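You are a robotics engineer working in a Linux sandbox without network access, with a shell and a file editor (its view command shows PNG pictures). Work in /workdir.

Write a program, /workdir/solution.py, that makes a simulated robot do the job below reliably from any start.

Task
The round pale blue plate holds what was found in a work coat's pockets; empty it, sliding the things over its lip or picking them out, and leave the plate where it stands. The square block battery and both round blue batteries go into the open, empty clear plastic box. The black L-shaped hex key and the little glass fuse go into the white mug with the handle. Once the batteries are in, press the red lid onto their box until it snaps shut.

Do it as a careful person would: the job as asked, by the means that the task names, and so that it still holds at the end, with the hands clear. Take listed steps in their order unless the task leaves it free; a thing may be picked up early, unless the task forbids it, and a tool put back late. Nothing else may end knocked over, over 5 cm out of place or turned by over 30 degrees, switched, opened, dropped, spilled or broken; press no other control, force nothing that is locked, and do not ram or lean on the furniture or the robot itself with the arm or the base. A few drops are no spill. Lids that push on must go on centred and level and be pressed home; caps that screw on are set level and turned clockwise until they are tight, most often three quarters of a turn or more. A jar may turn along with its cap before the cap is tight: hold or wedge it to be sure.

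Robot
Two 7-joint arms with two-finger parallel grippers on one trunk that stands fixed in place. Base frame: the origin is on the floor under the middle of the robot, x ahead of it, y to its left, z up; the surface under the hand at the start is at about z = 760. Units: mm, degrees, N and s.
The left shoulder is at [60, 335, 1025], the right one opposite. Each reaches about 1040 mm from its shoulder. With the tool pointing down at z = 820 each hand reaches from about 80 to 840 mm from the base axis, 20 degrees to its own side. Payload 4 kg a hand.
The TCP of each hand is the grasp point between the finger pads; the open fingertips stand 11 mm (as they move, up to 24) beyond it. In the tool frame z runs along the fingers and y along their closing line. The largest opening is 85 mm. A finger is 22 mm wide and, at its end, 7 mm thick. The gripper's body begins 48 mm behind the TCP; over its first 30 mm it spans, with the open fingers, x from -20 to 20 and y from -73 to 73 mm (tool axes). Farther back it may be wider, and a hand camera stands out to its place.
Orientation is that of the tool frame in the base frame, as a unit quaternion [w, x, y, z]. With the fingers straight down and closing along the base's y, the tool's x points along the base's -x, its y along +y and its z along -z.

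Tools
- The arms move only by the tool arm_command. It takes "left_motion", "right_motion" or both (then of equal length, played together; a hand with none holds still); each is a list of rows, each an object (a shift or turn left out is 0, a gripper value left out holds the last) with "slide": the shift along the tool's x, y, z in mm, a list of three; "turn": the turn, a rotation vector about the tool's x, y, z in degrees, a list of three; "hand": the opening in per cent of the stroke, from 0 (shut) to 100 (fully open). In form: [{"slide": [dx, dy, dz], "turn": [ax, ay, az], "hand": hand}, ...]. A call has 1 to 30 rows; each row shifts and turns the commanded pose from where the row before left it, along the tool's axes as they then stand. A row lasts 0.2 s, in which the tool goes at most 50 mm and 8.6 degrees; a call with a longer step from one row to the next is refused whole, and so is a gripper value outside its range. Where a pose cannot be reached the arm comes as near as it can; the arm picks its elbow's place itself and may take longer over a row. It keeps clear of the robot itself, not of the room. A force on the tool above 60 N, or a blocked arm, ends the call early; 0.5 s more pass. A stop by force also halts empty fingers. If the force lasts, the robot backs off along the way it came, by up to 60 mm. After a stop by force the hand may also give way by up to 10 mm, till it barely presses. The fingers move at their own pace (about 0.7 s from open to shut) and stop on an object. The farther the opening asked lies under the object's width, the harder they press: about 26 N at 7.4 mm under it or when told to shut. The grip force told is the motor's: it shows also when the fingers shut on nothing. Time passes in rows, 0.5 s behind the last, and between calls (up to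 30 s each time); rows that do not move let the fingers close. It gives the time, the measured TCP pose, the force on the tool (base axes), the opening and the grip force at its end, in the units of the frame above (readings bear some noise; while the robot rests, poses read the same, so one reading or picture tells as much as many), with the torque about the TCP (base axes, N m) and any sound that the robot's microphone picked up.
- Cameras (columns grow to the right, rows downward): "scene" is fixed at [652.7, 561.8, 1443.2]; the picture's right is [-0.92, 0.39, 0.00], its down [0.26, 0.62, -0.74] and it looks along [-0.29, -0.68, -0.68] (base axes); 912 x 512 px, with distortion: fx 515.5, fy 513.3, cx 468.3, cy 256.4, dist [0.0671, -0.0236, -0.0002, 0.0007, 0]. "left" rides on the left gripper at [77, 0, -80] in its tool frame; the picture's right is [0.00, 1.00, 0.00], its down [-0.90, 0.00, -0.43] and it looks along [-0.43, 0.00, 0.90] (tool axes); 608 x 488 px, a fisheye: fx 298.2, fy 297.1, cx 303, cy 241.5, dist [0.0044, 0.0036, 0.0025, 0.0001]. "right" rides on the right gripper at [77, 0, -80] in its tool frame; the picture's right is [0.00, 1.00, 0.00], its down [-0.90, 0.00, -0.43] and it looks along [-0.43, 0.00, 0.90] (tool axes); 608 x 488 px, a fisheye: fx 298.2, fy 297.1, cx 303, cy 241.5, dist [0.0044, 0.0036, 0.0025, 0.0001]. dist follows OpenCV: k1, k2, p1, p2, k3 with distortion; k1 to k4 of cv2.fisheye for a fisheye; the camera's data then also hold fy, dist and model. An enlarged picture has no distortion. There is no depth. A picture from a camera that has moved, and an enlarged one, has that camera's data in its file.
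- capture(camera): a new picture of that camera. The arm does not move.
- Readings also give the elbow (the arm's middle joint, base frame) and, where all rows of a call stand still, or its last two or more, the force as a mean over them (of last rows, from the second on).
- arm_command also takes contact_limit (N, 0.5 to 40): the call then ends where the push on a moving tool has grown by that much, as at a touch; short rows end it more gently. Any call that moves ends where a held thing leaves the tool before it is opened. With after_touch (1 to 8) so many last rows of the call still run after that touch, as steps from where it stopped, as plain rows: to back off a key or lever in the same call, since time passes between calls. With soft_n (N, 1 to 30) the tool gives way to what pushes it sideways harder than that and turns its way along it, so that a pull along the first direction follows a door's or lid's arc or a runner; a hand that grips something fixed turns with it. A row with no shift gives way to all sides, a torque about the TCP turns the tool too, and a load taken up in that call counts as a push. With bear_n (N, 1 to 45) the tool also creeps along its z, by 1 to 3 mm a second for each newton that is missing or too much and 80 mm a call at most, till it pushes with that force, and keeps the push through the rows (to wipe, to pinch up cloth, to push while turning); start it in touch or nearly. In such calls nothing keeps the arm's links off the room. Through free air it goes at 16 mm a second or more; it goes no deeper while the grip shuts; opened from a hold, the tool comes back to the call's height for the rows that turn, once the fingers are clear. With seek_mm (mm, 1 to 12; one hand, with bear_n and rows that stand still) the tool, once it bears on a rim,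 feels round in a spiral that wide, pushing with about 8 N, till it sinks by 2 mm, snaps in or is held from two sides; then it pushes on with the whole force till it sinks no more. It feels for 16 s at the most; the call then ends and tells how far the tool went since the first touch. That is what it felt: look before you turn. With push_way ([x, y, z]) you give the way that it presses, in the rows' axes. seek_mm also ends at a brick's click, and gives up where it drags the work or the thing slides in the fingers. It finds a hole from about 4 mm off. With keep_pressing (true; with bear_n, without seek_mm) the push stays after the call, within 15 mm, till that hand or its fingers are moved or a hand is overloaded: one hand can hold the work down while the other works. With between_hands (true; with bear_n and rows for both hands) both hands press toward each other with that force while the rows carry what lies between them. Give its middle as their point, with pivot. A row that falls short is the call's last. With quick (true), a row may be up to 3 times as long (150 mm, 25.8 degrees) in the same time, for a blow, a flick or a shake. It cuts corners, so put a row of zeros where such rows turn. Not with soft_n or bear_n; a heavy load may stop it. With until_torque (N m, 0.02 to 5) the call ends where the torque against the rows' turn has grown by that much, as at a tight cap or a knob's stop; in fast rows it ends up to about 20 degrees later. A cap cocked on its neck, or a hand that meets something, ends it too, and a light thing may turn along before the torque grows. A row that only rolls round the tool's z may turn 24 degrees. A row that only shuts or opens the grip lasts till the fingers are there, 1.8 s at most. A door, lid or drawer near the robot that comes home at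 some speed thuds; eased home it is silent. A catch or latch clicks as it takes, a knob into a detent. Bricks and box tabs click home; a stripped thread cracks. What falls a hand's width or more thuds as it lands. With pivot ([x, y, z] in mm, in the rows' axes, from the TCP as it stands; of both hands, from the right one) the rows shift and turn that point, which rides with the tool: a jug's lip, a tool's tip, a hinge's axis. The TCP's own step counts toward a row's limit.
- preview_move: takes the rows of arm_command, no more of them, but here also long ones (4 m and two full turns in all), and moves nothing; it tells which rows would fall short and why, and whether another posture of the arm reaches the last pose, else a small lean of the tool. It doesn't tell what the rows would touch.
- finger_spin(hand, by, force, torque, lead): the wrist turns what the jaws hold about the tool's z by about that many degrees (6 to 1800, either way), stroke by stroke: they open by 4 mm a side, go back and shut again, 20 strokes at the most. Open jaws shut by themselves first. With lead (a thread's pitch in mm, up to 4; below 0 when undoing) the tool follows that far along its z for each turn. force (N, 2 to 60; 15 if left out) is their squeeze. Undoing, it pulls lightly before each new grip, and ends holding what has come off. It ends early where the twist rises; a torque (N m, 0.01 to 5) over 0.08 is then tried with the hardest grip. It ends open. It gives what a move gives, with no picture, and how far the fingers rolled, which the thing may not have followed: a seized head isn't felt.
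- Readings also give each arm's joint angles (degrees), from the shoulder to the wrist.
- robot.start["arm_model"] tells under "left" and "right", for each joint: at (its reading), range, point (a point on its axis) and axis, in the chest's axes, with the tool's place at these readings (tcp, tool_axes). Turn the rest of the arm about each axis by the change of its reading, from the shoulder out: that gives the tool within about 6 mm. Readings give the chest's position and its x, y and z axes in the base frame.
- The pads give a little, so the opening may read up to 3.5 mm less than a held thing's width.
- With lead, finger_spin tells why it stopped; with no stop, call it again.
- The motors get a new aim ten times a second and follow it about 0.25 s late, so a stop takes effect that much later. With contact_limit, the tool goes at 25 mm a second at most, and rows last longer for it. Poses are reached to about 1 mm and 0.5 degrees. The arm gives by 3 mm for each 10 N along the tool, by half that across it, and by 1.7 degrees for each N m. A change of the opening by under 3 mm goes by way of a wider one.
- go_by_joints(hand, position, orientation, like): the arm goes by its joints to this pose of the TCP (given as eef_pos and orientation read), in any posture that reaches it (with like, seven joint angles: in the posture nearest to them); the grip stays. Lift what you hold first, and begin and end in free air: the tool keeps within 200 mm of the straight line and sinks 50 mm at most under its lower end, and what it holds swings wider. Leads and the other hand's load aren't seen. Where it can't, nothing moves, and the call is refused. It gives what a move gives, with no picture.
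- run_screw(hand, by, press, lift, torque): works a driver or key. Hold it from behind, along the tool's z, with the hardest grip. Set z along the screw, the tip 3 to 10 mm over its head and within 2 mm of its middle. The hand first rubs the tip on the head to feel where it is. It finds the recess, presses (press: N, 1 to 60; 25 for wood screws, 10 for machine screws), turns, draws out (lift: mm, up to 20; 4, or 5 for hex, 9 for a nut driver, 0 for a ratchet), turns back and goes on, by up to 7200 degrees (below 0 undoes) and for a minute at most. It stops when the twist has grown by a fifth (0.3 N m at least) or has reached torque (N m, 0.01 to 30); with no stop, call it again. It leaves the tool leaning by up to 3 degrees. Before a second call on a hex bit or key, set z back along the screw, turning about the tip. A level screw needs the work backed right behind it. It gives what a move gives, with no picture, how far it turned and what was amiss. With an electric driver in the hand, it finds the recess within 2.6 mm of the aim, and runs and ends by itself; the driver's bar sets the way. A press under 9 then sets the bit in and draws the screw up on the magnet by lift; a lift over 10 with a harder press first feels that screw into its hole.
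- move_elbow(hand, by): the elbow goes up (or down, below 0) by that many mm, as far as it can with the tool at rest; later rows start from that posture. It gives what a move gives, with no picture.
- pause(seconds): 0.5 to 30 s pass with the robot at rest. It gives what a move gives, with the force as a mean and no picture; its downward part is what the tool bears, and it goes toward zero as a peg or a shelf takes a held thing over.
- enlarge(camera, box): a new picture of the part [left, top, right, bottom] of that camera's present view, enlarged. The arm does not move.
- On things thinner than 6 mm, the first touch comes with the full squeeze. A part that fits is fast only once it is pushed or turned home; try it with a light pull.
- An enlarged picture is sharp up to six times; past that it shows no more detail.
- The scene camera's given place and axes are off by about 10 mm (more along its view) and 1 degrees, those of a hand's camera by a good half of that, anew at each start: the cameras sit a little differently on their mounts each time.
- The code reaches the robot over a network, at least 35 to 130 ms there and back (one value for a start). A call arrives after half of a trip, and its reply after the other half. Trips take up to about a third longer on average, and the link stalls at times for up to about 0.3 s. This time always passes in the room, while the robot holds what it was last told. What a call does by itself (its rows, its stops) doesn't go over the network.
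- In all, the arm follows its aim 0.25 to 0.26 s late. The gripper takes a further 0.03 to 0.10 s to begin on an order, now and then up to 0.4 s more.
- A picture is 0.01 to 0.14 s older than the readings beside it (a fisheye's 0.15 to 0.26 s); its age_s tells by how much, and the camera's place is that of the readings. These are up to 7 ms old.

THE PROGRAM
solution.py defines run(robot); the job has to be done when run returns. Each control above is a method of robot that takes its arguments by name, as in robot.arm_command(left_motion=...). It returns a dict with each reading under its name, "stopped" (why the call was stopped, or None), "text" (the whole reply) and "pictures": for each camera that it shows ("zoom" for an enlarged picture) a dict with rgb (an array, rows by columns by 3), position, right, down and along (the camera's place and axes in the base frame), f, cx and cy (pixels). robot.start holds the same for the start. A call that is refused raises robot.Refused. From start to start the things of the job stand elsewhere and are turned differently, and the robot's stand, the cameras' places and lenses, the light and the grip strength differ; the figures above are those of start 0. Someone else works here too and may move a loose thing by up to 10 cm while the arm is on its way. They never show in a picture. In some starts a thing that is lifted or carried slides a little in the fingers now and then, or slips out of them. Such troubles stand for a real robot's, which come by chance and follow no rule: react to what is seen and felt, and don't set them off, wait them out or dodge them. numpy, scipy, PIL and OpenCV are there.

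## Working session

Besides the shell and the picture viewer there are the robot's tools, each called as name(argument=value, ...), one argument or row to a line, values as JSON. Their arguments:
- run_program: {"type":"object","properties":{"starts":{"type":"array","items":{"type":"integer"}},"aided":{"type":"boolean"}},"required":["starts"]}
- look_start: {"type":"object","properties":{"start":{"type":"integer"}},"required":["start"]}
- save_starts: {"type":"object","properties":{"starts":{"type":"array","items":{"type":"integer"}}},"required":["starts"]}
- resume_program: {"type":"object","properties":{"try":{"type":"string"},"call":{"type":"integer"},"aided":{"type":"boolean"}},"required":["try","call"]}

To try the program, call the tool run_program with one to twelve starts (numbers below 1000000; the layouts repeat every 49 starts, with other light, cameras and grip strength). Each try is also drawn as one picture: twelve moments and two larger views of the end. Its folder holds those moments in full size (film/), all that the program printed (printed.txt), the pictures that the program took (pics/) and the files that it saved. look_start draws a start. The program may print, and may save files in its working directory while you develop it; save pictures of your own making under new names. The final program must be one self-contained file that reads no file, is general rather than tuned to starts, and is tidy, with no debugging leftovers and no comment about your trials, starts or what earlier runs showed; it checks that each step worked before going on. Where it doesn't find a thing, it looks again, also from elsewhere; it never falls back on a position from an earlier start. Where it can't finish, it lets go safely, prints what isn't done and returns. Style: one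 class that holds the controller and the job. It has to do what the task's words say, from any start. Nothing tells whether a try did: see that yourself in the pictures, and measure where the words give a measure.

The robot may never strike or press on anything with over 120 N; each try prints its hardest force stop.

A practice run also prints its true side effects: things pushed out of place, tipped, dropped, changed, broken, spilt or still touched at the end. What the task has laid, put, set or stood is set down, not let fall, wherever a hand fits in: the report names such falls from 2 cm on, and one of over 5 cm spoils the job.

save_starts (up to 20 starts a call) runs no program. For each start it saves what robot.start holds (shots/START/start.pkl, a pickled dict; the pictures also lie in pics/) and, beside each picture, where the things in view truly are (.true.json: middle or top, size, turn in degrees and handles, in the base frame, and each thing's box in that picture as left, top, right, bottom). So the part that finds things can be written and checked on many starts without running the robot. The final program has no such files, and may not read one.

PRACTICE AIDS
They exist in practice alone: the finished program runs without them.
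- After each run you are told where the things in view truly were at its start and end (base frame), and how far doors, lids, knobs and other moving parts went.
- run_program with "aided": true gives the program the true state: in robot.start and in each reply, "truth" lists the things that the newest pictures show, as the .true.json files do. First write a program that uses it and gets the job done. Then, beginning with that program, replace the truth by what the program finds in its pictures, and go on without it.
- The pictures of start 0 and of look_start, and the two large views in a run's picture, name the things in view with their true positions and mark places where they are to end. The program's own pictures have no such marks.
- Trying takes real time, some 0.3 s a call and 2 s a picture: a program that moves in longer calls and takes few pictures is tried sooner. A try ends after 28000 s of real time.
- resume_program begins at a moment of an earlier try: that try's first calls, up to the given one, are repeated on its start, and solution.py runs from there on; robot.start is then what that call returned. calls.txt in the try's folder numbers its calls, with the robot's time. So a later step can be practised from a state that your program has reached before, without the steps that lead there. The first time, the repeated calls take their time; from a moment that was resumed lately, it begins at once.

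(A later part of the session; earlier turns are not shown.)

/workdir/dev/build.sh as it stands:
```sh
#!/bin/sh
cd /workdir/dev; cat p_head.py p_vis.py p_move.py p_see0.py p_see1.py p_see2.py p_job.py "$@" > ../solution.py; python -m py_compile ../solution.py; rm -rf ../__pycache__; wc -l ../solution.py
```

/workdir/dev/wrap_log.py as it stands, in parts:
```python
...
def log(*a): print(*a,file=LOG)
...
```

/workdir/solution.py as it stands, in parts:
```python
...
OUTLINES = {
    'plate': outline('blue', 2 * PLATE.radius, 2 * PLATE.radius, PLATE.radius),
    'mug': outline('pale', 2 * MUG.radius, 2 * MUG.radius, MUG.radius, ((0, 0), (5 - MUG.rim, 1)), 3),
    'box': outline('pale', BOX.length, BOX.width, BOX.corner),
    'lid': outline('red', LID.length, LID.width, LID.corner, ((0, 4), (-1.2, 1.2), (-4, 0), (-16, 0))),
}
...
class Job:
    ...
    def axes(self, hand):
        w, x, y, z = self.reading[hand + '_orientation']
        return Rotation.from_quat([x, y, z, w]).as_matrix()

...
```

```bash
cd /workdir/dev; cat p_see0.py p_see1.py p_see2.py
```

```text
    # --------------------------------------------------------------- cameras

    def view_of(self, hand, picture):
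        """A hand camera's picture with the poses of the camera and the tool."""
        view = SimpleNamespace(
            hand=hand, rgb=picture['rgb'], dist=np.array(picture['dist']),
            focal=np.array([picture['f'], picture['fy']]), centre=np.array([picture['cx'], picture['cy']]),
            told=(np.array(picture['position'], float),
                  np.stack([picture['right'], picture['down'], picture['along']], 1)),
            tool=(self.place(hand), self.axes(hand)), opening=self.width(hand))
        return self.develop(view)

    def develop(self, view):
        """Work what is known of the camera's mount and colour cast into a view."""
        remount(view, self.mount[view.hand])
        view.free, view.tones = unhidden(view), tones(view, self.tint[view.hand])
        return view

    def look(self, *hands):
        """New views of the given hands' cameras, taken at rest."""
        self.call('pause', seconds=0.5)
        return [self.view_of(hand, self.call('capture', camera=hand)['pictures'][hand]) for hand in hands]

    def look_down(self, hand, target, height, aside=(0, 0), yaw=None):
        """A view from that height over a target; an empty hand opens to be out of the picture."""
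        eye = target + height * UP + [aside[0], SIDE[hand] * aside[1], 0]
        yaws = [SIDE[hand] * turn for turn in (90, 135, 45, 180, 0)]
        leans = product(yaws if yaw is None else [yaw] + yaws, (20, 5, 35))
        place, angles = min(((eye - attitude(*lean) @ CAMERA, lean) for lean in leans),
                            key=lambda pose: strain(hand, *pose))
        self.travel(hand, place, angles, opening=None if self.holds(hand) else STROKE)
        return self.look(hand)

    def look_twice(self, hand, target, height):
        """Two views of a target, so that glare and tall things can be told from what lies there."""
        return self.look_down(hand, target, height, (0, 50)) + self.look_down(hand, target, height, (45, -25))

    def find_plate(self):
        """Find the plate in the first pictures, or else from high over the bench."""
        views = [self.view_of(hand, self.robot.start['pictures'][hand]) for hand in SIDE]
        for x in (350, 550, None):
            plate = max((find_outline('plate', [view], np.array([450, 0, TABLE + PLATE.rim]), 400)
                         for view in views), key=lambda find: find.share)
            if plate.share > SURE:
                self.plate = at_height(plate.at, TABLE)
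                return True
            if x:
                views = self.look_down('left', np.array([x, 150, TABLE]), 400)
        return False

    def survey_bench(self):
        """Look round with both hands; the views also tell how the cameras sit on their mounts."""
        spots = {'left': self.plate + [40, 230, 0], 'right': self.plate + [10, -150, 0]}
        for x, y, z, yaw, pitch in ((0, 30, 250, 90, 20), (0, 0, 180, 45, 5), (30, 0, 220, 15, 20),
                                    (30, 0, 270, 10, 0), (0, 0, 200, 100, -8), (-20, 0, 170, 135, 10),
                                    (-30, 0, 230, 180, -5)):
            goals = {hand: (spot + [x, SIDE[hand] * y, z], (SIDE[hand] * yaw, pitch))
                     for hand, spot in spots.items()}
            if self.survey:
                self.move_hands(goals)
            else:
                for hand in sorted(SIDE, key=lambda hand: SIDE[hand] * self.place(hand)[1]):
                    self.travel(hand, *goals[hand])
            self.survey += self.look(*SIDE)
        for hand, spot in spots.items():
            views = [view for view in self.survey if view.hand == hand]
            self.calibrate(hand, views, spot)
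            self.balance(hand, views)
        self.survey = [self.develop(view) for view in self.survey]
        self.plate = at_height(find_outline('plate', self.survey, self.plate + PLATE.rim * UP, 130).at, TABLE)
        self.box, self.mug, self.lid = (
            find_outline(kind, self.survey, self.plate + height * UP, 450)
            for kind, height in (('box', BOX.rim + 3), ('mug', MUG.rim), ('lid', LID.top)))


    def calibrate(self, hand, views, spot):
        """Find the mount's error that makes the rays to the same specks of the bench meet."""
        sift = cv2.SIFT_create(1500, contrastThreshold=0.015, enable_precise_upscale=True)
        grid, specks, pairs = floor_grid(spot, 300, 0.9), [], []
        for view in views:
            pixels = project(view, grid)
            marks, codes = sift.detectAndCompute(sample(cv2.cvtColor(view.rgb, cv2.COLOR_RGB2GRAY), pixels),
                                                 (sample(view.free, pixels) > 0.99).astype(np.uint8))
            places = grid[0, 0] + [[0.9 * mark.pt[1], 0.9 * mark.pt[0], 0] for mark in marks]
            specks.append((view, places, codes))
        for (a, places_a, codes_a), (b, places_b, codes_b) in combinations(specks, 2):
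            same = np.array([(best.queryIdx, best.trainIdx) for best, second
                             in cv2.BFMatcher().knnMatch(codes_a, codes_b, 2)
                             if best.distance < 0.75 * second.distance], int).reshape(-1, 2)
            places_a, places_b = places_a[same[:, 0]], places_b[same[:, 1]]
            near = np.linalg.norm(places_a - places_b, axis=1) < 35
            pairs.append((a, b, project(a, places_a[near]), project(b, places_b[near])))

        def misses(mount):
            gaps = []
            for view in views:
                remount(view, mount)
            for a, b, pixels_a, pixels_b in pairs:
                ray_a, ray_b, base = rays(a, pixels_a), rays(b, pixels_b), b.place - a.place
                scale = np.hypot(*(np.linalg.norm(np.cross(base, ray), axis=1) for ray in (ray_a, ray_b)))
                gaps.append(a.focal[0] * (np.cross(ray_a, ray_b) @ base) / scale)
            return np.concatenate([*gaps, mount / [20, 20, 20, 2, 2, 2]])

        for slack in (2.0, 0.3):
            self.mount[hand] = least_squares(misses, self.mount[hand], loss='cauchy', f_scale=slack).x

    def balance(self, hand, views):
        """Take the camera's colour cast from the plate."""
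        grid = floor_grid(self.plate + 10 * UP, 65, 4)
        colours = np.concatenate([sample(view.rgb, project(view, grid))[sample(view.free, project(view, grid)) > 0.99]
                                  for view in views])
        logs = np.log(colours + 8.0)
        self.tint[hand] = np.median(logs - logs[:, 1:2], axis=0) - [-0.17, 0, 0.09]

    def update(self, kind, hand, views):
        """See where the box, mug or lid is now, from higher up if need be; tells whether it has stayed."""
        before = getattr(self, kind)
        found = max((find_outline(kind, views, before.at, reach) for reach in (6, 130)), key=lambda find: find.share)
        stayed = found.share > SURE
        for height, reach in ((220, 200), (320, 450)):
            if found.share <= SURE:
                found = find_outline(kind, self.look_twice(hand, before.at, height), before.at, reach)
        if found.share > SURE:
            setattr(self, kind, found)
        turned = kind != 'mug' and abs(nearest(found.yaw - before.yaw, 0, 180)) > 15
        return stayed and apart(found.at, before.at) < 15 and not turned

    # ---------------------------------------------------------- small things

    def ground(self, points):
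        """Height of the plate or the table under the points."""
        radius = level_span(points - self.plate)
        dish = PLATE.floor + PLATE.slope * np.maximum(0, radius - PLATE.flat)
        return TABLE + np.where(radius < PLATE.radius, dish, 0)

    def on_ground(self, points, lift):
        return np.concatenate([points[..., :2], self.ground(points)[..., None] + lift], axis=-1)

    def at_large(self, points):
        """Which of the points lie neither in the box nor in the mug."""
        local = np.abs((points - self.box.at) @ self.box.axes)
        boxed = (local[..., 0] < BOX.length / 2 - 10) & (local[..., 1] < BOX.width / 2 - 8)
        return ~boxed & (level_span(points - self.mug.at) > MUG.radius)

    def fit_battery(self, views, masks, form, at, yaw):
        """A battery of one form drawn to its edges, rated by the blue area that it accounts for."""
        kind, size, shape = form
        axes, freedom = spin(yaw), [20, 20, 0.01, 0.01, 0.01, 40]
        for reaches in ((9, 6), (3, 2)):
            at, axes, _ = fit_outline(views, shape, self.on_ground(at, size[2] / 2), axes, freedom, reaches)
        thing = SimpleNamespace(kind=kind, size=size, form=form, at=at, yaw=yaw_of(axes), covers=[])
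        areas, blues = [], []
        for view, mask in zip(views, masks):
            cover = np.zeros(mask.shape, np.uint8)
            corners = project(view, at + shape.rings.reshape(-1, 3) @ axes.T)
            cv2.fillConvexPoly(cover, cv2.convexHull(np.rint(corners).astype(np.int32)), 1)
            thing.covers.append(cv2.dilate(cover, None, iterations=3) > 0)
            areas.append(mask[cover > 0].sum() * (np.linalg.norm(at - view.place) / view.focal[0]) ** 2)
            blues += list(view.tones['blue'][(cover > 0) & (mask > 0)])
        deep = np.clip((np.percentile(blues or [0], 70) - 0.88) / 0.15, -1, 1)
        thing.score = np.mean(areas) * (1 + 0.25 * (deep if kind == 'cell' else -deep))
        if kind == 'cell':
            ends = at + lattice([-27, -24, -22, 22, 24, 27], [-3, 0, 3], [2]) @ axes.T
            grey = chart(views, [view.tones['grey'] for view in views], ends.reshape(2, -1, 3))
            thing.at = at + 6 * axes[:, 0] * np.sign(grey[1].mean() - grey[0].mean())
        return thing

    def find_batteries(self, views, middle, reach, forms=BATTERIES):
        """The batteries within reach of a middle; the blue patches are accounted for one by one."""
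        grid = self.on_ground(floor_grid(middle, reach + 30, 1.5), 12)
        near = (level_span(grid - middle) <= reach) & self.at_large(grid)
        masks, found = [view.tones['battery'] * (view.free > 0) for view in views], []
        for _ in range(6):
            share = chart(views, [np.maximum(mask, 0) for mask in masks], grid)
            share = cv2.GaussianBlur(share, (0, 0), 4) * near
            if share.max() < 0.3:
                break
            seed = grid[np.unravel_index(share.argmax(), share.shape)]
            thing = max((self.fit_battery(views, masks, form, seed, yaw)
                         for form in forms for yaw in range(0, 180, 30)), key=lambda fit: fit.score)
            near &= np.linalg.norm(grid - seed, axis=2) > 8
            if thing.score > 150:
                if self.at_large(thing.at):
                    found.append(thing)
                for mask, cover in zip(masks, thing.covers):
                    mask[cover] = 0
        return found

    def marks(self, view, grid):
        """Two maps of the thin marks on the ground, the dark and the light grey ones; NaN where hidden."""
        pixels = project(view, grid)
        at_rim = on_plane(view.place, grid - view.place, TABLE + PLATE.rim)
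        seen = sample(view.free * (cv2.dilate(view.tones['battery'], disc(9)) < 0), pixels) > 0.99
        seen &= ((level_span(grid - self.plate) < PLATE.radius - 10)
                 | (level_span(at_rim - self.plate) > PLATE.radius + 4))
        dark = stand_out(sample(view.tones['dark'], pixels), seen, 0.6)
        grey = stand_out(sample(view.tones['grey'], pixels), seen, 0.2)
        black = cv2.dilate(cv2.morphologyEx(dark, cv2.MORPH_OPEN, disc(3)), disc(5))
        return np.where(seen, [dark, grey * np.clip((0.75 - black) / 0.25, 0, 1)], np.nan)

    def common_marks(self, views, grid):
        return np.nan_to_num(np.fmin.reduce([self.marks(view, grid) for view in views])).astype(np.float32)

    def find_thin(self, views, kind, middle, reach, yaws=None):
        """The fuse or the key within reach of a middle. Off the plate, only new marks count."""
        grid = self.on_ground(floor_grid(middle, reach + (65 if kind == 'key' else 30), 1.0), 3)
        layer, near = int(kind == 'fuse'), (level_span(grid - middle) <= reach) & self.at_large(grid)
        marks, off_plate = self.common_marks(views, grid)[layer], level_span(grid - self.plate) > PLATE.radius
        if (near & off_plate).any():
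            old = np.array([self.marks(view, grid)[layer] for view in self.survey if view.hand == views[0].hand])
            old = np.nansum(old, axis=0) / np.maximum(np.isfinite(old).sum(axis=0), 1)
            marks = np.float32(np.maximum(marks - old * off_plate, 0))
        finds = []
        for side, strokes in STROKES[kind].items():
            for yaw in (range(0, 360, 4) if kind == 'key' else range(0, 180, 6)) if yaws is None else yaws:
                parts = [correlate(marks, points @ spin(yaw).T, weights) for points, weights in strokes]
                if kind == 'key':       # a free end that lies over the plate's lip does not show in the maps
                    over_lip = ~off_plate & (level_span(grid - 35 * heading(yaw) - self.plate) > PLATE.radius)
                    parts[0] = np.maximum(parts[0], 0.35 * over_lip)
                score = near * rating(parts)
                finds.append((score.max(), side, np.unravel_index(score.argmax(), score.shape), yaw))
        score, side, cell, yaw = max(finds)
        at, axes, _ = fit_outline(views, SHAFTS[kind], grid[cell], spin(yaw), [0.5, 20, 0.01, 0.01, 0.01, 20], (3, 2))
        size = KEY if kind == 'key' else FUSE
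        thing = SimpleNamespace(kind=kind, size=size, side=side, at=self.on_ground(at, size[2] / 2),
                                yaw=nearest(yaw_of(axes), yaw), score=score)
        return [thing] if score > 0.35 else []

    def obstacles(self, views, thing, batteries):
        """Groups of top points of all that the hand has to miss round a thing."""
        grid = self.on_ground(floor_grid(thing.at, 90, 1.0), 3)
        marked = cv2.morphologyEx(self.common_marks(views, grid).max(axis=0), cv2.MORPH_OPEN, disc(3)) > 0.5
        thin = grid[::2, ::2][marked[::2, ::2]] + 3 * UP
        thin = thin[level_span(thin[:, None] - body(thing)).min(axis=1) > 6]
        lid = self.lid.at + OUTLINES['lid'].rings[0] @ self.lid.axes.T
        return [thin, lid, *(body(other) for other in batteries if other is not thing)]

    def walls(self):
        """Points on the sides of the box and the mug and on the plate's rim."""
        rims = [site.at + OUTLINES[kind].rings[0] @ site.axes.T for kind, site in (('box', self.box), ('mug', self.mug))]
        return np.vstack([self.plate + PLATE.rim * UP + OUTLINES['plate'].rings[0],
                          *(rim - depth * UP for rim in rims for depth in range(0, 80, 15))])

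    def locate(self, hand, kind):
        """The easiest thing of a kind and its obstacles: from the plate, from where one was lost, or round there."""
        spots = [(self.plate, 210, 100)] + [(place, 230, 160) for place in self.losses[:-3:-1]]
        spots += [(self.plate + [x, y * SIDE[hand], 0], 300, 260) for x, y in ((0, 200), (80, -30))]
        for middle, height, reach in spots:
            views = self.look_twice(hand, middle, height)
            plate = find_outline('plate', views, self.plate + PLATE.rim * UP, 130)
            if middle is self.plate and plate.share > SURE:
                middle = self.plate = at_height(plate.at, TABLE)
            batteries = self.find_batteries(views, middle, reach)
            things = ([thing for thing in batteries if thing.kind == kind] if HOMES[kind] == 'box'
                      else self.find_thin(views, kind, middle, reach))
            if things:
                return min(((thing, self.obstacles(views, thing, batteries)) for thing in things),
                           key=lambda find: self.best_grasp(hand, *find).cost)
        return None, None

    def find_again(self, views, thing):
        """A thing as it shows from close by, or None if it has gone."""
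        if HOMES[thing.kind] == 'box':
            finds = self.find_batteries(views, thing.at, 12, [thing.form])
        else:
            finds = self.find_thin(views, thing.kind, thing.at, 12, thing.yaw + np.arange(-16, 17, 4))
        return min(finds, key=lambda find: apart(find.at, thing.at), default=None)

    def blue_in_box(self, views):
        """For each patch of 2 by 2 mm of the box's floor that has a battery on it, how far along it lies."""
        local = lattice(np.arange(-66, 67, 2), np.arange(-36, 37, 2), [BOX.floor + 12 - BOX.rim])
        blue = chart(views, [view.tones['battery'] for view in views], self.box.at + local @ self.box.axes.T)
        return local[blue > 0, 0]

    def marks_in_mug(self, view):
        """Area of the narrow light marks on the mug's floor, of which an empty mug has none."""
        grid = floor_grid(self.mug.at + (MUG.floor + 3 - MUG.rim) * UP, 50, 1.0)
        light = cv2.morphologyEx(-sample(view.tones['dark'], project(view, grid)), cv2.MORPH_TOPHAT, disc(9))
        return np.sum((light > 0.1) & (level_span(grid - self.mug.at) < MUG.radius - 6))

    def arrived(self, hand, kind):
        """Look into the box or the mug, and tell whether there is more in it than before."""
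        home = HOMES[kind]
        for _ in range(2):
            views = self.look_down(hand, getattr(self, home).at, 170, yaw=self.angles(hand)[0])
            if self.update(home, hand, views):
                break
        amount = 4 * len(self.blue_in_box(views)) if home == 'box' else self.marks_in_mug(views[0])
        grown = amount > self.contents[home] + {'fuse': 40, 'key': 100}.get(kind, 150)
        self.contents[home] = amount
        return grown

    @staticmethod
    def key_in_hand(view, grasp):
        """The held key's points in the tool's axes, or None; it may have swung, rolled and slid between the pads."""
        (place, axes), (middle, frame), key = view.tool, grasp.key, grasp.thing
        marks = cv2.GaussianBlur(stand_out(view.tones['dark'], view.free > 0, 0.6, 29) * view.free, (0, 0), 1.5)
        changes = lattice(np.arange(-46, 47, 2), np.arange(-60, 61, 10), np.arange(-3, 19, 3))
        turns = frame @ Rotation.from_euler('YX', changes[:, :2], degrees=True).as_matrix()
        lever = (KEY[0] - PROP.grip) / 2
        middles = middle - lever * frame[:, 0] + (lever + changes[:, 2:]) * turns[:, :, 0]
        parts = [sample(marks, project(view, place + (middles[:, None] + points @ turns.swapaxes(1, 2)) @ axes.T))
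                 @ weights for points, weights in STROKES['key'][key.side][1:]]
        scores = rating(parts) - np.abs(changes) @ [0.003, 0.001, 0.005]
        best, shape = scores.argmax(), (body(key) - key.at - KEY[2] / 2 * UP) @ spin(key.yaw)
        grasp.dbg = changes[best], scores[best]
        return middles[best] + shape @ turns[best].T if scores[best] > 0.2 else None

    def lid_on_its_back(self, view):
        """Whether the lid shows the dark groove that runs round the inside of its skirt."""
        rim = OUTLINES['lid']
        inward = rim.rings[0][:, None] - rim.normals[:, None] * np.arange(-4, 16, 0.5)[:, None]
        pixels = project(view, self.lid.at + inward @ self.lid.axes.T)
        pixels = pixels[sample(view.free, pixels).min(axis=1) > 0.99]
        dark, red = sample(view.tones['dark'], pixels), sample(view.tones['red'], pixels)
        outside = np.minimum.accumulate(np.where(red > 0.25, dark, 9), axis=1)
        groove = dark - np.maximum(outside, dark[:, -8:].mean(axis=1, keepdims=True))
        return np.median(groove[:, :24].max(axis=1)) > 0.1

    @staticmethod
    def lid_in_hand(view, grasp):
        """The held lid's middle and axes in the tool's axes; it may have swung round the pinch."""
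        (place, axes), (middle, frame) = view.tool, grasp.lid
        fits = []
        for swing in (0, -8, 8, -16, 16):
            turn = axes @ spin(0, swing)
            fits.append(fit_outline([view], OUTLINES['lid'], place + axes @ (TIP * UP) + turn @ (middle - TIP * UP),
                                    turn @ frame, [3, 0.5, 1, 0.3, 3, 0.3], (8, 5, 3, 2, 2)))
        at, turned, share = max(fits, key=lambda fit: round(fit[2], 1))
        return ((at - place) @ axes, axes.T @ turned) if share > SURE else grasp.lid
```

```bash
cd /workdir/dev; cat p_job.py
```

```text
    # --------------------------------------------------------------- picking

    @staticmethod
    def grasps(thing):
        """The ways to take a thing, the best first. Leaning fingers pinch it with their low corners."""
        length, width, height = thing.size
        base, across = thing.at[2] - height / 2, height if thing.kind == 'key' else width
        if thing.kind == 'key':
            usual = [(along, turn, pitch) for along in (-24, -31.5) for turn, pitch in ((180, 20), (0, -20))]
            awkward = [(22, 0, 20), (15, 180, 20), (22, 180, -20)]
        elif thing.kind == 'fuse':
            usual = list(product((0, -4, 4), (0, 180), [20]))
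            awkward = [(0, 0, 45), (0, 180, 45)]
        elif height > 40:
            usual, awkward = list(product([0], (0, 180, 90, 270), [0])), []
        else:
            usual = list(product((0, -7, 7, -13, 13), (0, 180), [0]))
            awkward = [(along, turn, pitch) for pitch in (25, 42) for along, turn in ((10, 0), (-10, 180))]
        for rank, (along, turn, pitch) in enumerate(usual + awkward):
            angles, span = (thing.yaw + turn, pitch), length if turn % 180 else across
            hang = 0.0 if pitch else max(1.7, height - 22)
            tips = at_height(thing.at + along * heading(thing.yaw), base + hang)
            yield SimpleNamespace(
                thing=thing, angles=angles, tips=tips, across=span, hang=hang,
                place=tips + FINGER * abs(np.sin(np.radians(pitch))) * UP - TIP * attitude(*angles)[:, 2],
                opening=span + (18 if height > 40 else 13 if HOMES[thing.kind] == 'box' else 9.5),
                squeeze=span - (4.5 if thing.kind == 'fuse' else 9), cost=0.15 * rank + 12 * (rank >= len(usual)))

    def best_grasp(self, hand, thing, obstacles):
        """The grasp that best fits into the reach, between the obstacles and on the plate's slope."""
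        grasps, walls = list(self.grasps(thing)), self.walls()
        for grasp in grasps:
            (yaw, pitch), half = grasp.angles, grasp.opening / 2
            grasp.clash, *near = (clash(grasp.place, grasp.angles, grasp.opening, points)
                                  for points in (walls, *obstacles))
            ends = lattice([-FINGER, 0, FINGER], [-half - 7, half + 7], [0])
            ends[:, 2] = -np.sin(np.radians(pitch)) * ends[:, 0]
            ends = grasp.tips + ends @ spin(yaw).T - ends[:, 2].min() * UP
            stilted = max(0.0, np.max(self.ground(ends) - ends[:, 2]))
            failed = sum(apart(miss.place, grasp.place) < 3 and abs(nearest(miss.angles[0] - yaw, 0)) < 15
                         for miss in self.misses)
            grasp.cost += (3 * grasp.clash + 2 * np.minimum(near, 6).sum() + (3 if pitch else 1) * stilted + 4 * failed
                           + 0.5 * strain(hand, grasp.place, grasp.angles)
                           + 0.004 * abs(nearest(yaw - EASY_YAW * SIDE[hand], 0)))
        return min(grasps, key=lambda grasp: grasp.cost)

    def pick(self, hand, thing, obstacles):
        """Take a thing, looking once more from just above it; tells whether it is held."""
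        for _ in range(3):
            grasp = self.best_grasp(hand, thing, obstacles)
            if grasp.clash > 18:
                return False
            hover = grasp.place - 65 * attitude(*grasp.angles)[:, 2]
            self.travel(hand, hover, grasp.angles, opening=grasp.opening)
            before, thing = thing, self.find_again(self.look(hand), thing)
            if thing is None and any(apart(place, before.at) < 4 for place in self.unseen):
                thing = before      # found here twice, so it has not gone but is hidden from this side
            if thing is None:
                self.unseen.append(before.at)
                return False
            if apart(thing.at, before.at) < 4 and abs(nearest(thing.yaw - before.yaw, 0, 180)) < 8:
                break
        grasp = min(self.grasps(thing), key=lambda way: np.linalg.norm(way.place - grasp.place)
                    + np.abs(nearest(np.subtract(way.angles, grasp.angles), 0)).sum())
        leaning = grasp.angles[1] != 0
        clear = thing.size[2] - grasp.hang + (4 if apart(thing.at, self.plate) < PLATE.flat else 14)
        if (self.settle(hand, grasp.place + clear * UP, grasp.angles, step=20, contact_limit=8)
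                and self.lower(hand, grasp.place[2], *((clear - 4, 2.5, 1) if leaning else (0, 4, 3))) < clear - 2):
            return self.take(hand, grasp)
        return self.give_up(hand, grasp)

    def carry(self, hand, place, angles, height):
        """Travel with a thing in hand; tells whether both got there."""
        there = self.travel(hand, place, angles, max(height, CLEAR))
        return self.holds(hand) and there

    def put_back(self, hand):
        """Set down what the hand still holds where it was taken."""
        if self.holds(hand):
            grasp = self.held[hand]
            self.carry(hand, grasp.place + 40 * UP, grasp.angles, CLEAR + 50)
            if self.holds(hand):
                self.lower(hand, grasp.place[2], 5, 3, 2)
            self.let_go(hand, grasp.opening)
            self.shift(hand, 60 * UP, step=15)

    # --------------------------------------------------------------- placing

    def put_in_box(self, hand, grasp):
        """Set a battery down on a free part of the box's floor, the fingers closing along the box."""
        yaw = easy_yaw(hand, self.box.yaw + 90)
        if not self.carry(hand, self.box.at + 45 * heading(yaw) + 85 * UP, (yaw, 0), CLEAR):
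            return False
        views = self.look(hand)
        if not self.update('box', hand, views):
            return False
        taken = self.blue_in_box(views)
        slots = ((0, 32, -32, 16, -16, 40, -40) if grasp.thing.size[2] > 40
                 else np.array([1, -1, 0.3, -0.3]) * (28 - grasp.across / 2))
        slot = min(slots, key=lambda slot: np.sum(np.abs(taken - slot) < grasp.across / 2 + 8) // 12)
        angles = (nearest(self.box.yaw + 90, yaw, 180), 0)
        middle = attitude(*angles) @ grasp.taken[1].T @ (grasp.thing.at - grasp.taken[0])
        floor = self.box.at + slot * self.box.axes[:, 0] + (BOX.floor - BOX.rim) * UP
        place = floor + grasp.thing.size[2] / 2 * UP - middle
        self.settle(hand, place + 75 * UP, angles, within=2)
        self.move(hand, place + 22 * UP, step=5, contact_limit=5)
        down = self.lower(hand, place[2], 12, 3, 2) < 25 and self.holds(hand)
        if down:
            self.let_go(hand, grasp.across + 7)
        self.shift(hand, 75 * UP, step=20)
        return down

    def fresh_lean(self, hand, leans, places):
        """The easiest of the angles at these places; one that was used before gives way to another view."""
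        self.leans.append(min(leans, key=lambda lean: sum(strain(hand, place, lean) for place in places)
                              + 3 * self.leans.count(lean)))
        return self.leans[-1]

    def aim_at_mug(self, hand, yaw, height):
        """Bring the held thing near the mug and look into it; tells whether the mug has stayed in its place."""
        place = self.mug.at + 60 * heading(yaw) + height * UP
        angles = self.fresh_lean(hand, product([yaw], (20, 10, 0, 30)), [place])
        return self.carry(hand, place, angles, place[2]) and self.update('mug', hand, self.look(hand))

    def put_fuse_in_mug(self, hand, grasp):
        """Lower the fuse into the mug as far as the hand fits, and let it go there."""
        if not self.aim_at_mug(hand, 90 * SIDE[hand], 75):
            return False
        leans = [(yaw * SIDE[hand], pitch) for pitch in (0, 6, -6, 12, -12) for yaw in (90, 135, 180)]
        angles = min(leans, key=lambda lean: strain(hand, self.mug.at - 22 * UP, lean))
        place = self.mug.at + 5 * attitude(*angles)[:, 2]
        self.move(hand, place + 50 * UP, angles, step=25)
        self.settle(hand, place + 32 * UP, angles, within=1.5)
        self.move(hand, place - 5 * UP, step=5, contact_limit=4)
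        down = self.lower(hand, self.mug.at[2] - 22, 3, 2.5, 2) < 15 and self.holds(hand)
        if down:
            self.shift(hand, 2 * UP)
            self.let_go(hand, grasp.across + 3.5)
        self.shift(hand, 85 * UP, step=20)
        return down

    def deep_grasp(self, hand, pinch):
        """A grip along the key's free end where it juts over the plate's lip, with the pose that lays it there."""
        key, (place, axes), ways = pinch.thing, pinch.taken, []
        handle = [self.mug.at + MUG.handle * heading(turn) - 10 * UP for turn in range(0, 360, 10)]
        walls = np.vstack([self.walls(), handle])
        walls = walls[walls[:, 2] > TABLE + PLATE.rim + 1]
        for yaw, pitch in product(SIDE[hand] * np.arange(75, 181, 15), (35, 25, 15)):
            frame, tool = spin(yaw + 180, PROP.slope), attitude(yaw, pitch)
            middle = self.on_ground(self.plate + PROP.bend * heading(yaw), KEY[2] / 2) - KEY[0] / 2 * frame[:, 0]
            turn = frame @ spin(key.yaw).T
            laid = middle + turn @ (place - key.at), angles_of(turn @ axes)
            deep = middle + (PROP.grip - KEY[0] / 2) * frame[:, 0] - tool @ [5, 0, TIP], (yaw, pitch)
            cost = sum(strain(hand, *pose) + 2 * clash(*pose, 45, walls) for pose in (laid, deep))
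            cost += 0.01 * abs(nearest(yaw - EASY_YAW * SIDE[hand], 0)) - 0.1 * pitch
            cost += 4 * sum(apart(miss.place, deep[0]) < 25 for miss in self.misses)
            ways.append(SimpleNamespace(thing=key, place=deep[0], angles=deep[1], across=KEY[2], opening=30, squeeze=0,
                                        cost=cost, laid=laid, key=((middle - deep[0]) @ tool, tool.T @ frame)))
        return min(ways, key=lambda way: way.cost)

    def regrip_key(self, hand, pinch):
        """Lay the key over the plate's lip and take it there between the pads, as the fingertips hold it poorly."""
        grasp = self.deep_grasp(hand, pinch)
        place, angles = grasp.laid
        if not self.carry(hand, place + 30 * UP, angles, CLEAR):
            return False
        self.settle(hand, place + 20 * UP, angles, within=1.5)
        self.lower(hand, place[2], 2, 2)
        self.let_go(hand, pinch.opening)
        self.shift(hand, 25 * UP, step=10)
        way_in = attitude(*grasp.angles)[:, 2]
        self.travel(hand, grasp.place - 50 * way_in, grasp.angles, opening=grasp.opening)
        self.settle(hand, grasp.place, grasp.angles, within=1.5, step=5, contact_limit=4)
        if not self.take(hand, grasp):
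            return False
        grasp.place = grasp.place - PROP.bend * heading(grasp.angles[0])    # if put back, it goes into the plate
        return True

    def put_key_in_mug(self, hand, grasp):
        """Hang the key over the mug, bend down, and stand it on the mug's floor."""
        if not hasattr(grasp, 'key') and not self.regrip_key(hand, grasp):
            return False
        grasp = self.held[hand]
        leans = product(SIDE[hand] * np.array([110, 135, 90, 160, 180]), [grasp.angles[1] + PROP.slope - 75])
        angles = self.fresh_lean(hand, leans, [self.mug.at, self.mug.at + 135 * UP])
        if not self.aim_at_mug(hand, angles[0], 125) or self.move(hand, self.mug.at + 135 * UP, angles, step=20):
            return False
        key = self.key_in_hand(*self.look(hand), grasp)
        if key is None:
            return False
        key = key @ attitude(*angles).T
        middle = (key.min(axis=0) + key.max(axis=0) + key.mean(axis=0)) / 3
        place = at_height(self.mug.at - middle, self.mug.at[2] - MUG.rim + MUG.floor - key[:, 2].min())
        self.settle(hand, place + 110 * UP, angles, within=1.5, step=20)
        self.move(hand, place + 20 * UP, step=5, contact_limit=4)
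        down = self.lower(hand, place[2], 15, 2.5, 2) < 25 and self.holds(hand)
        if down:
            self.shift(hand, 1.5 * UP)
            self.let_go(hand, 12)
        self.shift(hand, 130 * UP, step=20)
        return down

    def stow(self, kind, count, put):
        """Move the things of a kind, trying again after a miss or a slip; counts those seen and those set down."""
        hand, seen, set_down = self.take_turn(getattr(self, HOMES[kind])), 0, 0
        for _ in range(5 + 2 * count):
            thing, obstacles = self.locate(hand, kind)
            if thing is None:
                return seen, set_down
            if self.pick(hand, thing, obstacles):
                released = any(self.holds(hand) and put(hand, self.held[hand]) for _ in range(4))
                self.put_back(hand)
                where, arrived = at_height(self.place(hand), TABLE), self.arrived(hand, kind)
                if released and not arrived:
                    self.losses.append(where)
                seen, set_down = seen + arrived, set_down + released
            if seen == count:
                break
        return seen, seen

    # ------------------------------------------------------------------- lid

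    def lid_grasp(self, hand):
        """The pinch on the middle of a long side's border that is easiest to reach."""
        ways, walls = [], self.walls()
        for side, flip, pitch in product((1, -1), (0, 180), range(20, 50, 5)):
            tips = self.lid.at + self.lid.axes @ [0, side * LID.pinch, LID.recess - LID.top]
            axes = self.lid.axes @ attitude(flip, pitch)
            angles = angles_of(axes)
            place = tips - (TIP - 0.8) * axes[:, 2] + FINGER * axes[:, 0] + 4 * heading(angles[0])
            cost = strain(hand, place, angles) + strain(hand, place + 110 * UP, angles)
            cost += 0.1 * pitch + 0.02 * abs(nearest(angles[0] - 90 * SIDE[hand], 0)) + 0.02 * place[0]
            cost += 2 * clash(place, angles, 30, walls) + 4 * sum(apart(miss.place, place) < 25 for miss in self.misses)
            ways.append(SimpleNamespace(place=place, angles=angles, across=LID.border, opening=30, squeeze=0, cost=cost,
                                        lid=((self.lid.at - place - UP) @ axes, axes.T @ self.lid.axes)))
        return min(ways, key=lambda way: way.cost)

    def pick_lid(self, hand):
        """Pinch the lid's border with the fingers just off the recess, so that it does not tip."""
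        grasp = self.lid_grasp(hand)
        hover = grasp.place - 75 * attitude(*grasp.angles)[:, 2]
        self.travel(hand, hover, grasp.angles, max(CLEAR, hover[2]), grasp.opening)
        views = self.look(hand)
        if not self.update('lid', hand, views):
            return False
        if self.lid_on_its_back(views[0]):
            self.turn_lid_over(hand)
            return False
        grasp = self.lid_grasp(hand)
        self.travel(hand, grasp.place + 40 * UP, grasp.angles)
        self.settle(hand, grasp.place + 9 * UP, grasp.angles, step=20, contact_limit=8)
        short = self.lower(hand, grasp.place[2], 6, 2)
        self.settle(hand, grasp.place + (short + 1) * UP, within=0.45)
        self.grip(hand, LID.border - 2)
        return self.take(hand, grasp)

    def tab_grasp(self, hand):
        """A pinch on a tab of the upturned lid, with the pose that then has it on edge where it first lay."""
        ways, walls = [], self.walls()
        for end, side, turn in product((1, -1), (1, -1), (-110, -90, -70, 70, 90, 110)):
            axes = self.lid.axes @ attitude(90 * side, -42)
            tips = self.lid.at + self.lid.axes @ [end * (LID.length - LID.tab) / 2, 5 * side, -3]
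            place, angles = tips - TIP * axes[:, 2], angles_of(axes)
            lean = (self.lid_home.yaw + turn, 76)
            middle = at_height(self.lid_home.at, TABLE + 44) - 26 * heading(lean[0])
            on_edge = middle - attitude(*lean) @ axes.T @ (self.lid.at - place), lean
            cost = sum(strain(hand, *pose) + 2 * clash(*pose, 30, walls) for pose in ((place, angles), on_edge))
            cost += 0.02 * abs(abs(turn) - 90) + 8 * sum(apart(miss.place, place) < 15 for miss in self.misses)
            ways.append(SimpleNamespace(place=place, angles=angles, across=LID.tab, opening=30, squeeze=0, cost=cost,
                                        on_edge=on_edge))
        return min(ways, key=lambda way: way.cost)

    def turn_lid_over(self, hand):
        """Stand the upturned lid on its long edge, leaning on the fingers, and draw them out from under it."""
        grasp = self.tab_grasp(hand)
        self.travel(hand, grasp.place + 100 * UP, grasp.angles, CLEAR + 50, grasp.opening)
        self.move(hand, grasp.place + 30 * UP, step=5, contact_limit=4)
        self.settle(hand, grasp.place + 28 * UP, contact_limit=4)
        self.lower(hand, grasp.place[2], 12, 2.5, 2)
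        self.shift(hand, 2 * UP)
        place, angles = grasp.on_edge
        if self.take(hand, grasp) and self.carry(hand, place + 70 * UP, angles, CLEAR + 50):
            self.lower(hand, place[2], 15, 2.5, 3)
            self.let_go(hand, grasp.opening)
            tips = self.place(hand) + TIP * self.axes(hand)[:, 2]
            for back, pitch in ((30, angles[1]), (60, 20), (100, 20)):
                lean = (angles[0], pitch)
                self.move(hand, tips + back * heading(lean[0]) - TIP * attitude(*lean)[:, 2], lean, step=10)
            self.shift(hand, 100 * UP, step=30)
            self.look_for_lid(hand, self.lid_home.at)
        else:
            self.recover_lid(hand)

    def recover_lid(self, hand):
        """Set the lid down if it is still held, or else see where it fell."""
        if self.holds(hand):
            self.put_back(hand)
        else:
            self.look_for_lid(hand, self.losses[-1])

    def look_for_lid(self, hand, near):
        self.lid = SimpleNamespace(at=at_height(near, TABLE + LID.top + 5), yaw=self.lid.yaw, axes=self.lid.axes)
        self.update('lid', hand, self.look_twice(hand, self.lid.at, 220))

    def lid_over_box(self, hand, grasp):
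        """Tool pose that has the held lid level, with its skirt on the box's rim."""
        middle, frame = grasp.lid
        poses = [(self.box.at + (LID.top - LID.skirt) * UP - axes @ middle, angles_of(axes))
                 for axes in (spin(self.box.yaw + turn) @ frame.T for turn in (0, 180))]
        return min(poses, key=lambda pose: strain(hand, *pose) + 0.1 * abs(nearest(pose[1][0] - 85 * SIDE[hand], 0)))

    def lay_lid(self, hand, grasp):
        """Carry the lid beside the box, see both once more, and set it down on the rim."""
        place, angles = self.lid_over_box(hand, grasp)
        outward = attitude(*angles) @ grasp.lid[0] * [1, 1, 0]
        beside = place + 2.2 * outward + 60 * heading(angles[0]) + 40 * UP
        if not self.carry(hand, beside, angles, beside[2] + 5):
            return False
        view, = self.look(hand)
        grasp.lid = self.lid_in_hand(view, grasp)
        view.free *= cv2.dilate(view.tones['red'], disc(7)) < 0.3
        if not self.update('box', hand, [view]):
            return False
        place, angles = self.lid_over_box(hand, grasp)
        self.move(hand, place + 30 * UP, angles, step=25)
        self.settle(hand, place + 13 * UP, angles, within=0.6)
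        self.lower(hand, place[2], 6, 3, 2)
        down = self.holds(hand)
        if down:
            self.shift(hand, 0.8 * UP)
            self.let_go(hand, 17)
        self.shift(hand, 30 * UP, step=10)
        return down

    def press_lid(self, hand):
        """Press on the lid's middle, feeling round for its seat if it lies high; tells whether it is home."""
        seat, home = self.box.at[2] + LID.seated + TIP, False
        for _ in range(3):
            angles = (easy_yaw(hand, self.box.yaw), 0)
            self.travel(hand, at_height(self.lid.at, seat + 75) + 30 * heading(angles[0]), angles, opening=0)
            if not self.update('lid', hand, self.look(hand)):
                continue
            if self.lid.at[2] < self.box.at[2] - 5:
                return False
            self.move(hand, at_height(self.lid.at, seat + 25), step=20)
            if self.lower(hand, seat + 18, 22, 2.5, 2) + 18 > 2:
                self.call('arm_command', **{hand + '_motion': [{}] * 3}, bear_n=12, seek_mm=7)
            if self.place(hand)[2] < seat + 2:
                self.call('arm_command', **{hand + '_motion': [{}] * 8}, bear_n=30)
            home = abs(self.place(hand)[2] - seat + 1.5) < 3
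            self.shift(hand, 40 * UP, step=15)
            if home and self.snapped:
                break
        return home

    def close_box(self):
        """Lay the lid on the box and press it home, taking it up again if it slips or lies askew."""
        hand, self.lid_home = self.take_turn(self.box), self.lid
        for _ in range(10):
            if not self.pick_lid(hand):
                continue
            if any(self.holds(hand) and self.lay_lid(hand, self.held[hand]) for _ in range(4)):
                self.lid = SimpleNamespace(at=self.box.at + 10 * UP, yaw=self.box.yaw, axes=self.box.axes)
                if self.press_lid(hand):
                    return self.snapped
            else:
                self.recover_lid(hand)
        return False

    # ------------------------------------------------------------------- job

    def take_turn(self, site):
        """The hand on the side of the box or the mug; the other one makes way."""
        hand, other = ('left', 'right') if site.at[1] > self.plate[1] else ('right', 'left')
        self.park(other)
        return hand

    def work(self, to_do):
        """Do the steps in their order, striking each off the list once it is seen to be done."""
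        if not self.find_plate():
            print('The plate could not be found.')
            return
        self.survey_bench()
        outside = set()
        for kind, count, put in (('cell', 2, self.put_in_box), ('block', 1, self.put_in_box),
                                 ('fuse', 1, self.put_fuse_in_mug), ('key', 1, self.put_key_in_mug)):
            seen, set_down = self.stow(kind, count, put)
            if seen == count:
                del to_do[kind]
            elif set_down >= count:
                to_do[kind] += ' (set down there, but not seen afterwards)'
            else:
                outside.add(HOMES[kind])
        if 'box' not in outside and self.close_box():
            del to_do['lid']

    def run(self):
        to_do = {kind: f'{name} into the {HOMES[kind]}' for kind, name in NAMES.items()}
        to_do['lid'] = 'the lid onto the box until it snaps shut'
        try:
            self.work(to_do)
        except self.robot.Refused as refusal:
            print('A call was refused:', refusal)
        for hand in SIDE:
            self.put_back(hand)
            self.park(hand)
        print('Not done: ' + '; '.join(to_do.values()) if to_do else 'Done.')


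def run(robot):
    Job(robot).run()
```

```bash
cd /workdir/dev; cat wrap_log.py
```

```text
import pickle,sys,inspect,traceback
np.set_printoptions(precision=1,suppress=True,linewidth=200)
TN={'block':'block battery','cell':'aa battery','fuse':'glass fuse','key':'hex key','box':'food box','mug':'mug','lid':'lid'}
LOG=open('log.txt','w',buffering=1)
def log(*a): print(*a,file=LOG)
class Log(Job):
    n=0; truth=None
    def __init__(self,robot):
        Job.__init__(self,robot); self.truth=robot.start.get('truth') or []; self.known={x['name']:x for x in self.truth}
    def call(self,control,**a):
        try: r=Job.call(self,control,**a)
        except self.robot.Refused as e: log('! REFUSED',control,str(e)[:200]); raise
        if r.get('truth'): self.truth=r['truth']; self.known.update({x['name']:x for x in r['truth']})
        if control not in('pause','capture','enlarge'):
            h=a.get('hand') or ('left' if 'left_motion' in a else 'right')
            who=[f.function for f in inspect.stack(0)[1:8] if f.function not in('move_hands','move','call','shift','travel','<genexpr>')][:2]
            heard=[l[:100] for l in r['text'].splitlines() if l.startswith('heard') or 'short' in l or 'out of reach' in l]
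            log('  %5.1f %s %-26s'%(r['time_s'],h[0],'<'.join(who)),self.place(h),self.angles(h).round().astype(int),'w',self.width(h),'g',r[h+'_gripper_force'],'Fz',r[h+'_wrist_force'][2],(r['stopped'] or '').split('): ')[-1][:45],*heard)
        return r
    def view_of(self,hand,picture):
        v=Job.view_of(self,hand,picture); st=[f.function for f in inspect.stack(0)[1:9] if f.function not in('look','<listcomp>','look_down','look_twice','view_of')]
        v.tag='%02d_%s_%s'%(self.n,st[0],hand[0]); self.n+=1
        d={k:x for k,x in vars(v).items() if k not in('tones','free')}; d['truth']=self.truth; d['known']=dict(self.known); d['mount']=self.mount[hand].copy(); d['rgb']=cv2.imencode('.png',v.rgb[:,:,::-1])[1]
        d['state']={k:(getattr(self,k) if k=='plate' or getattr(self,k) is None else dict(vars(getattr(self,k)))) for k in('plate','box','mug','lid')}
        pickle.dump(d,open('v%s.pkl'%v.tag,'wb')); return v
    def off(self,kind,t):
        C=[x for x in self.truth if x['name']==TN[kind]]
        if not C: return ''
        x=min(C,key=lambda x:apart(x['centre'],t.at)); c=np.array(x['centre'],float)
        if kind=='key': c=c-(1 if x['tilt']<90 else -1)*15.3*heading(x['yaw']+90)
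        if kind=='mug': c=c-17*heading(x['yaw'])
        return 'err %s %.1f tilt %s z %s'%(((t.at-c)@spin(x['yaw']))[:2],nearest(t.yaw-x['yaw'],0,180)*(kind!='mug'),x.get('tilt'),x['foot_top_z'])
    def survey_bench(self):
        Job.survey_bench(self); log('# plate',self.plate,*[(k,getattr(self,k).at,round(getattr(self,k).yaw),round(float(getattr(self,k).share),2)) for k in('box','mug','lid')])
    def update(self,kind,hand,views):
        b=getattr(self,kind); r=Job.update(self,kind,hand,views); t=getattr(self,kind)
        log('#' if r else '!','update',views[0].tag,kind,r,t.at,'%.1f'%t.yaw,'tilt %.1f'%np.degrees(np.arccos(min(1,t.axes[2,2]))),'share %.2f'%getattr(t,'share',0),'moved %.1f'%apart(b.at,t.at),self.off(kind,t)); return r
    def locate(self,hand,kind):
        n=self.n; t,o=Job.locate(self,hand,kind)
        log('#' if t and self.n==n+2 else '!','locate',kind,n,self.n-n,*((t.at-self.plate,t.size,'%.0f score %.2f'%(t.yaw,t.score),(lambda g:'cost %.1f clash %.1f pitch %d'%(g.cost,g.clash,g.angles[1]))(self.best_grasp(hand,t,o)),self.off(kind,t)) if t else ())); return t,o
    def find_again(self,views,thing):
        t=Job.find_again(self,views,thing)
        log('#' if t else '!','again',views[0].tag,*((t.at-thing.at,'%.1f score %.2f'%(nearest(t.yaw-thing.yaw,0,180),t.score),self.off(t.kind,t)) if t else ())); return t
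    def arrived(self,hand,kind):
        r=Job.arrived(self,hand,kind); log('#' if r else '!','arrived',kind,r,self.contents); return r
    def key_in_hand(self,view,grasp):
        r=Job.key_in_hand(view,grasp); x=self.known.get('hex key',{}); k=np.zeros((1,3)) if r is None else r@view.tool[1].T+view.tool[0]
        log('#' if r is not None and abs(grasp.dbg[0][0])<10 else '!','key in hand',grasp.dbg[0],'%.2f'%grasp.dbg[1],k[:,2].min().round(),k[:,2].max().round(),x.get('tilt'),x.get('foot_top_z')); return r
    def deep_grasp(self,hand,pinch):
        g=Job.deep_grasp(self,hand,pinch); log('# deep',g.place-self.plate,g.angles,g.laid[1],'cost %.1f'%g.cost); return g
    def take(self,hand,grasp):
        if hasattr(grasp,'key'): log('# propped',[self.known.get('hex key',{}).get(k) for k in('tilt','foot_top_z')])
        return Job.take(self,hand,grasp)
    def lid_in_hand(self,view,grasp):
        r=Job.lid_in_hand(view,grasp); x=self.known.get('lid',{})
        log('# lid in hand',r[0]-grasp.lid[0],Rotation.from_matrix(grasp.lid[1].T@r[1]).as_rotvec(degrees=True),x.get('tilt'),x.get('foot_top_z')); return r
    def lid_on_its_back(self,view):
        r=Job.lid_on_its_back(self,view); t=self.known.get('lid',{}).get('tilt',0); log('!' if r or t>90 else '#','on its back',r,t); return r
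    def tab_grasp(self,hand):
        g=Job.tab_grasp(self,hand); log('! tab grasp',g.place-self.plate,g.angles,g.on_edge[0]-self.plate,np.array(g.on_edge[1]),'cost %.1f'%g.cost,self.known.get('lid')); return g
    def holds(self,hand):
        was=self.held.get(hand); r=Job.holds(self,hand)
        if was and not r: log('! lost',getattr(getattr(was,'thing',0),'kind','lid'),self.place(hand),self.width(hand),[f.function for f in inspect.stack(0)[1:3]])
        return r
def wrap(name):
    def f(self,*a):
        r=getattr(Job,name)(self,*a); log('#' if r else '!',name,r); return r
    setattr(Log,name,f)
for name in('pick','put_in_box','put_fuse_in_mug','put_key_in_mug','regrip_key','pick_lid','lay_lid','press_lid'): wrap(name)
MAIN=Log
def run(robot):
    try: MAIN(robot).run()
    except Exception: log('! EXC',traceback.format_exc()); raise
```

```bash
cd /workdir; cp -r dev dev_old6; cd dev; python - <<'E'
import re
def sub(f,a,b):
    s=open(f).read(); assert s.count(a)==1,(f,a,s.count(a)); open(f,'w').write(s.replace(a,b))
sub('p_see2.py',"        grasp.dbg = changes[best], scores[best]\n","")
sub('p_see2.py',"{'fuse': 40, 'key': 100}","{'fuse': 40, 'key': 85}")
sub('p_job.py',"thing=thing, angles=angles, tips=tips, across=span, hang=hang,","thing=thing, angles=angles, tips=tips, across=span, hang=hang, deep=False,")
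sub('p_job.py',"""                                        cost=cost, laid=laid, key=((middle - deep[0]) @ tool, tool.T @ frame)))""",
"""                                        cost=cost, deep=True, laid=laid,
                                        key=((middle - deep[0]) @ tool, tool.T @ frame)))""")
sub('p_job.py',"if not hasattr(grasp, 'key') and not","if not grasp.deep and not")
sub('p_see2.py',"""        rims = [site.at + OUTLINES[kind].rings[0] @ site.axes.T for kind, site in (('box', self.box), ('mug', self.mug))]""",
"""        rims = [site.at + OUTLINES[kind].rings[0] @ site.axes.T
                for kind, site in (('box', self.box), ('mug', self.mug))]""")
s=open('p_see0.py').read().rstrip('\n')+'\n\n'; open('p_see0.py','w').write(s)
s=open('p_see1.py').read().lstrip('\n'); open('p_see1.py','w').write(s)
sub('wrap_log.py',"""log('#' if r is not None and abs(grasp.dbg[0][0])<10 else '!','key in hand',grasp.dbg[0],'%.2f'%grasp.dbg[1],k[:,2]""","""log('#' if r is not None else '!','key in hand',k[:,2]""")
E
./build.sh; cd ..; awk 'length>120{print FILENAME": "FNR": "length}' solution.py; python -m pyflakes solution.py 2>&1 | head; python -m pycodestyle --max-line-length=120 solution.py 2>&1 | head; grep -n -B1 -A1 '^$' solution.py | awk -F'[-:]' '1' | head -0; dev/build.sh wrap_log.py; ls runs | tail -20
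```

```text
1274 ../solution.py
python3.13: No module named pyflakes
python3.13: No module named pycodestyle
1349 ../solution.py
038_start2018
038_start2020
038_start2022
038_start2024
038_start2026
038_start2028
038_start2030
038_start2032
038_start7
039_start10
039_start2020
039_start4
040_start2020
040_start24
040_start4
040_start8
041_start14
041_start2020
041_start35
041_start4
```

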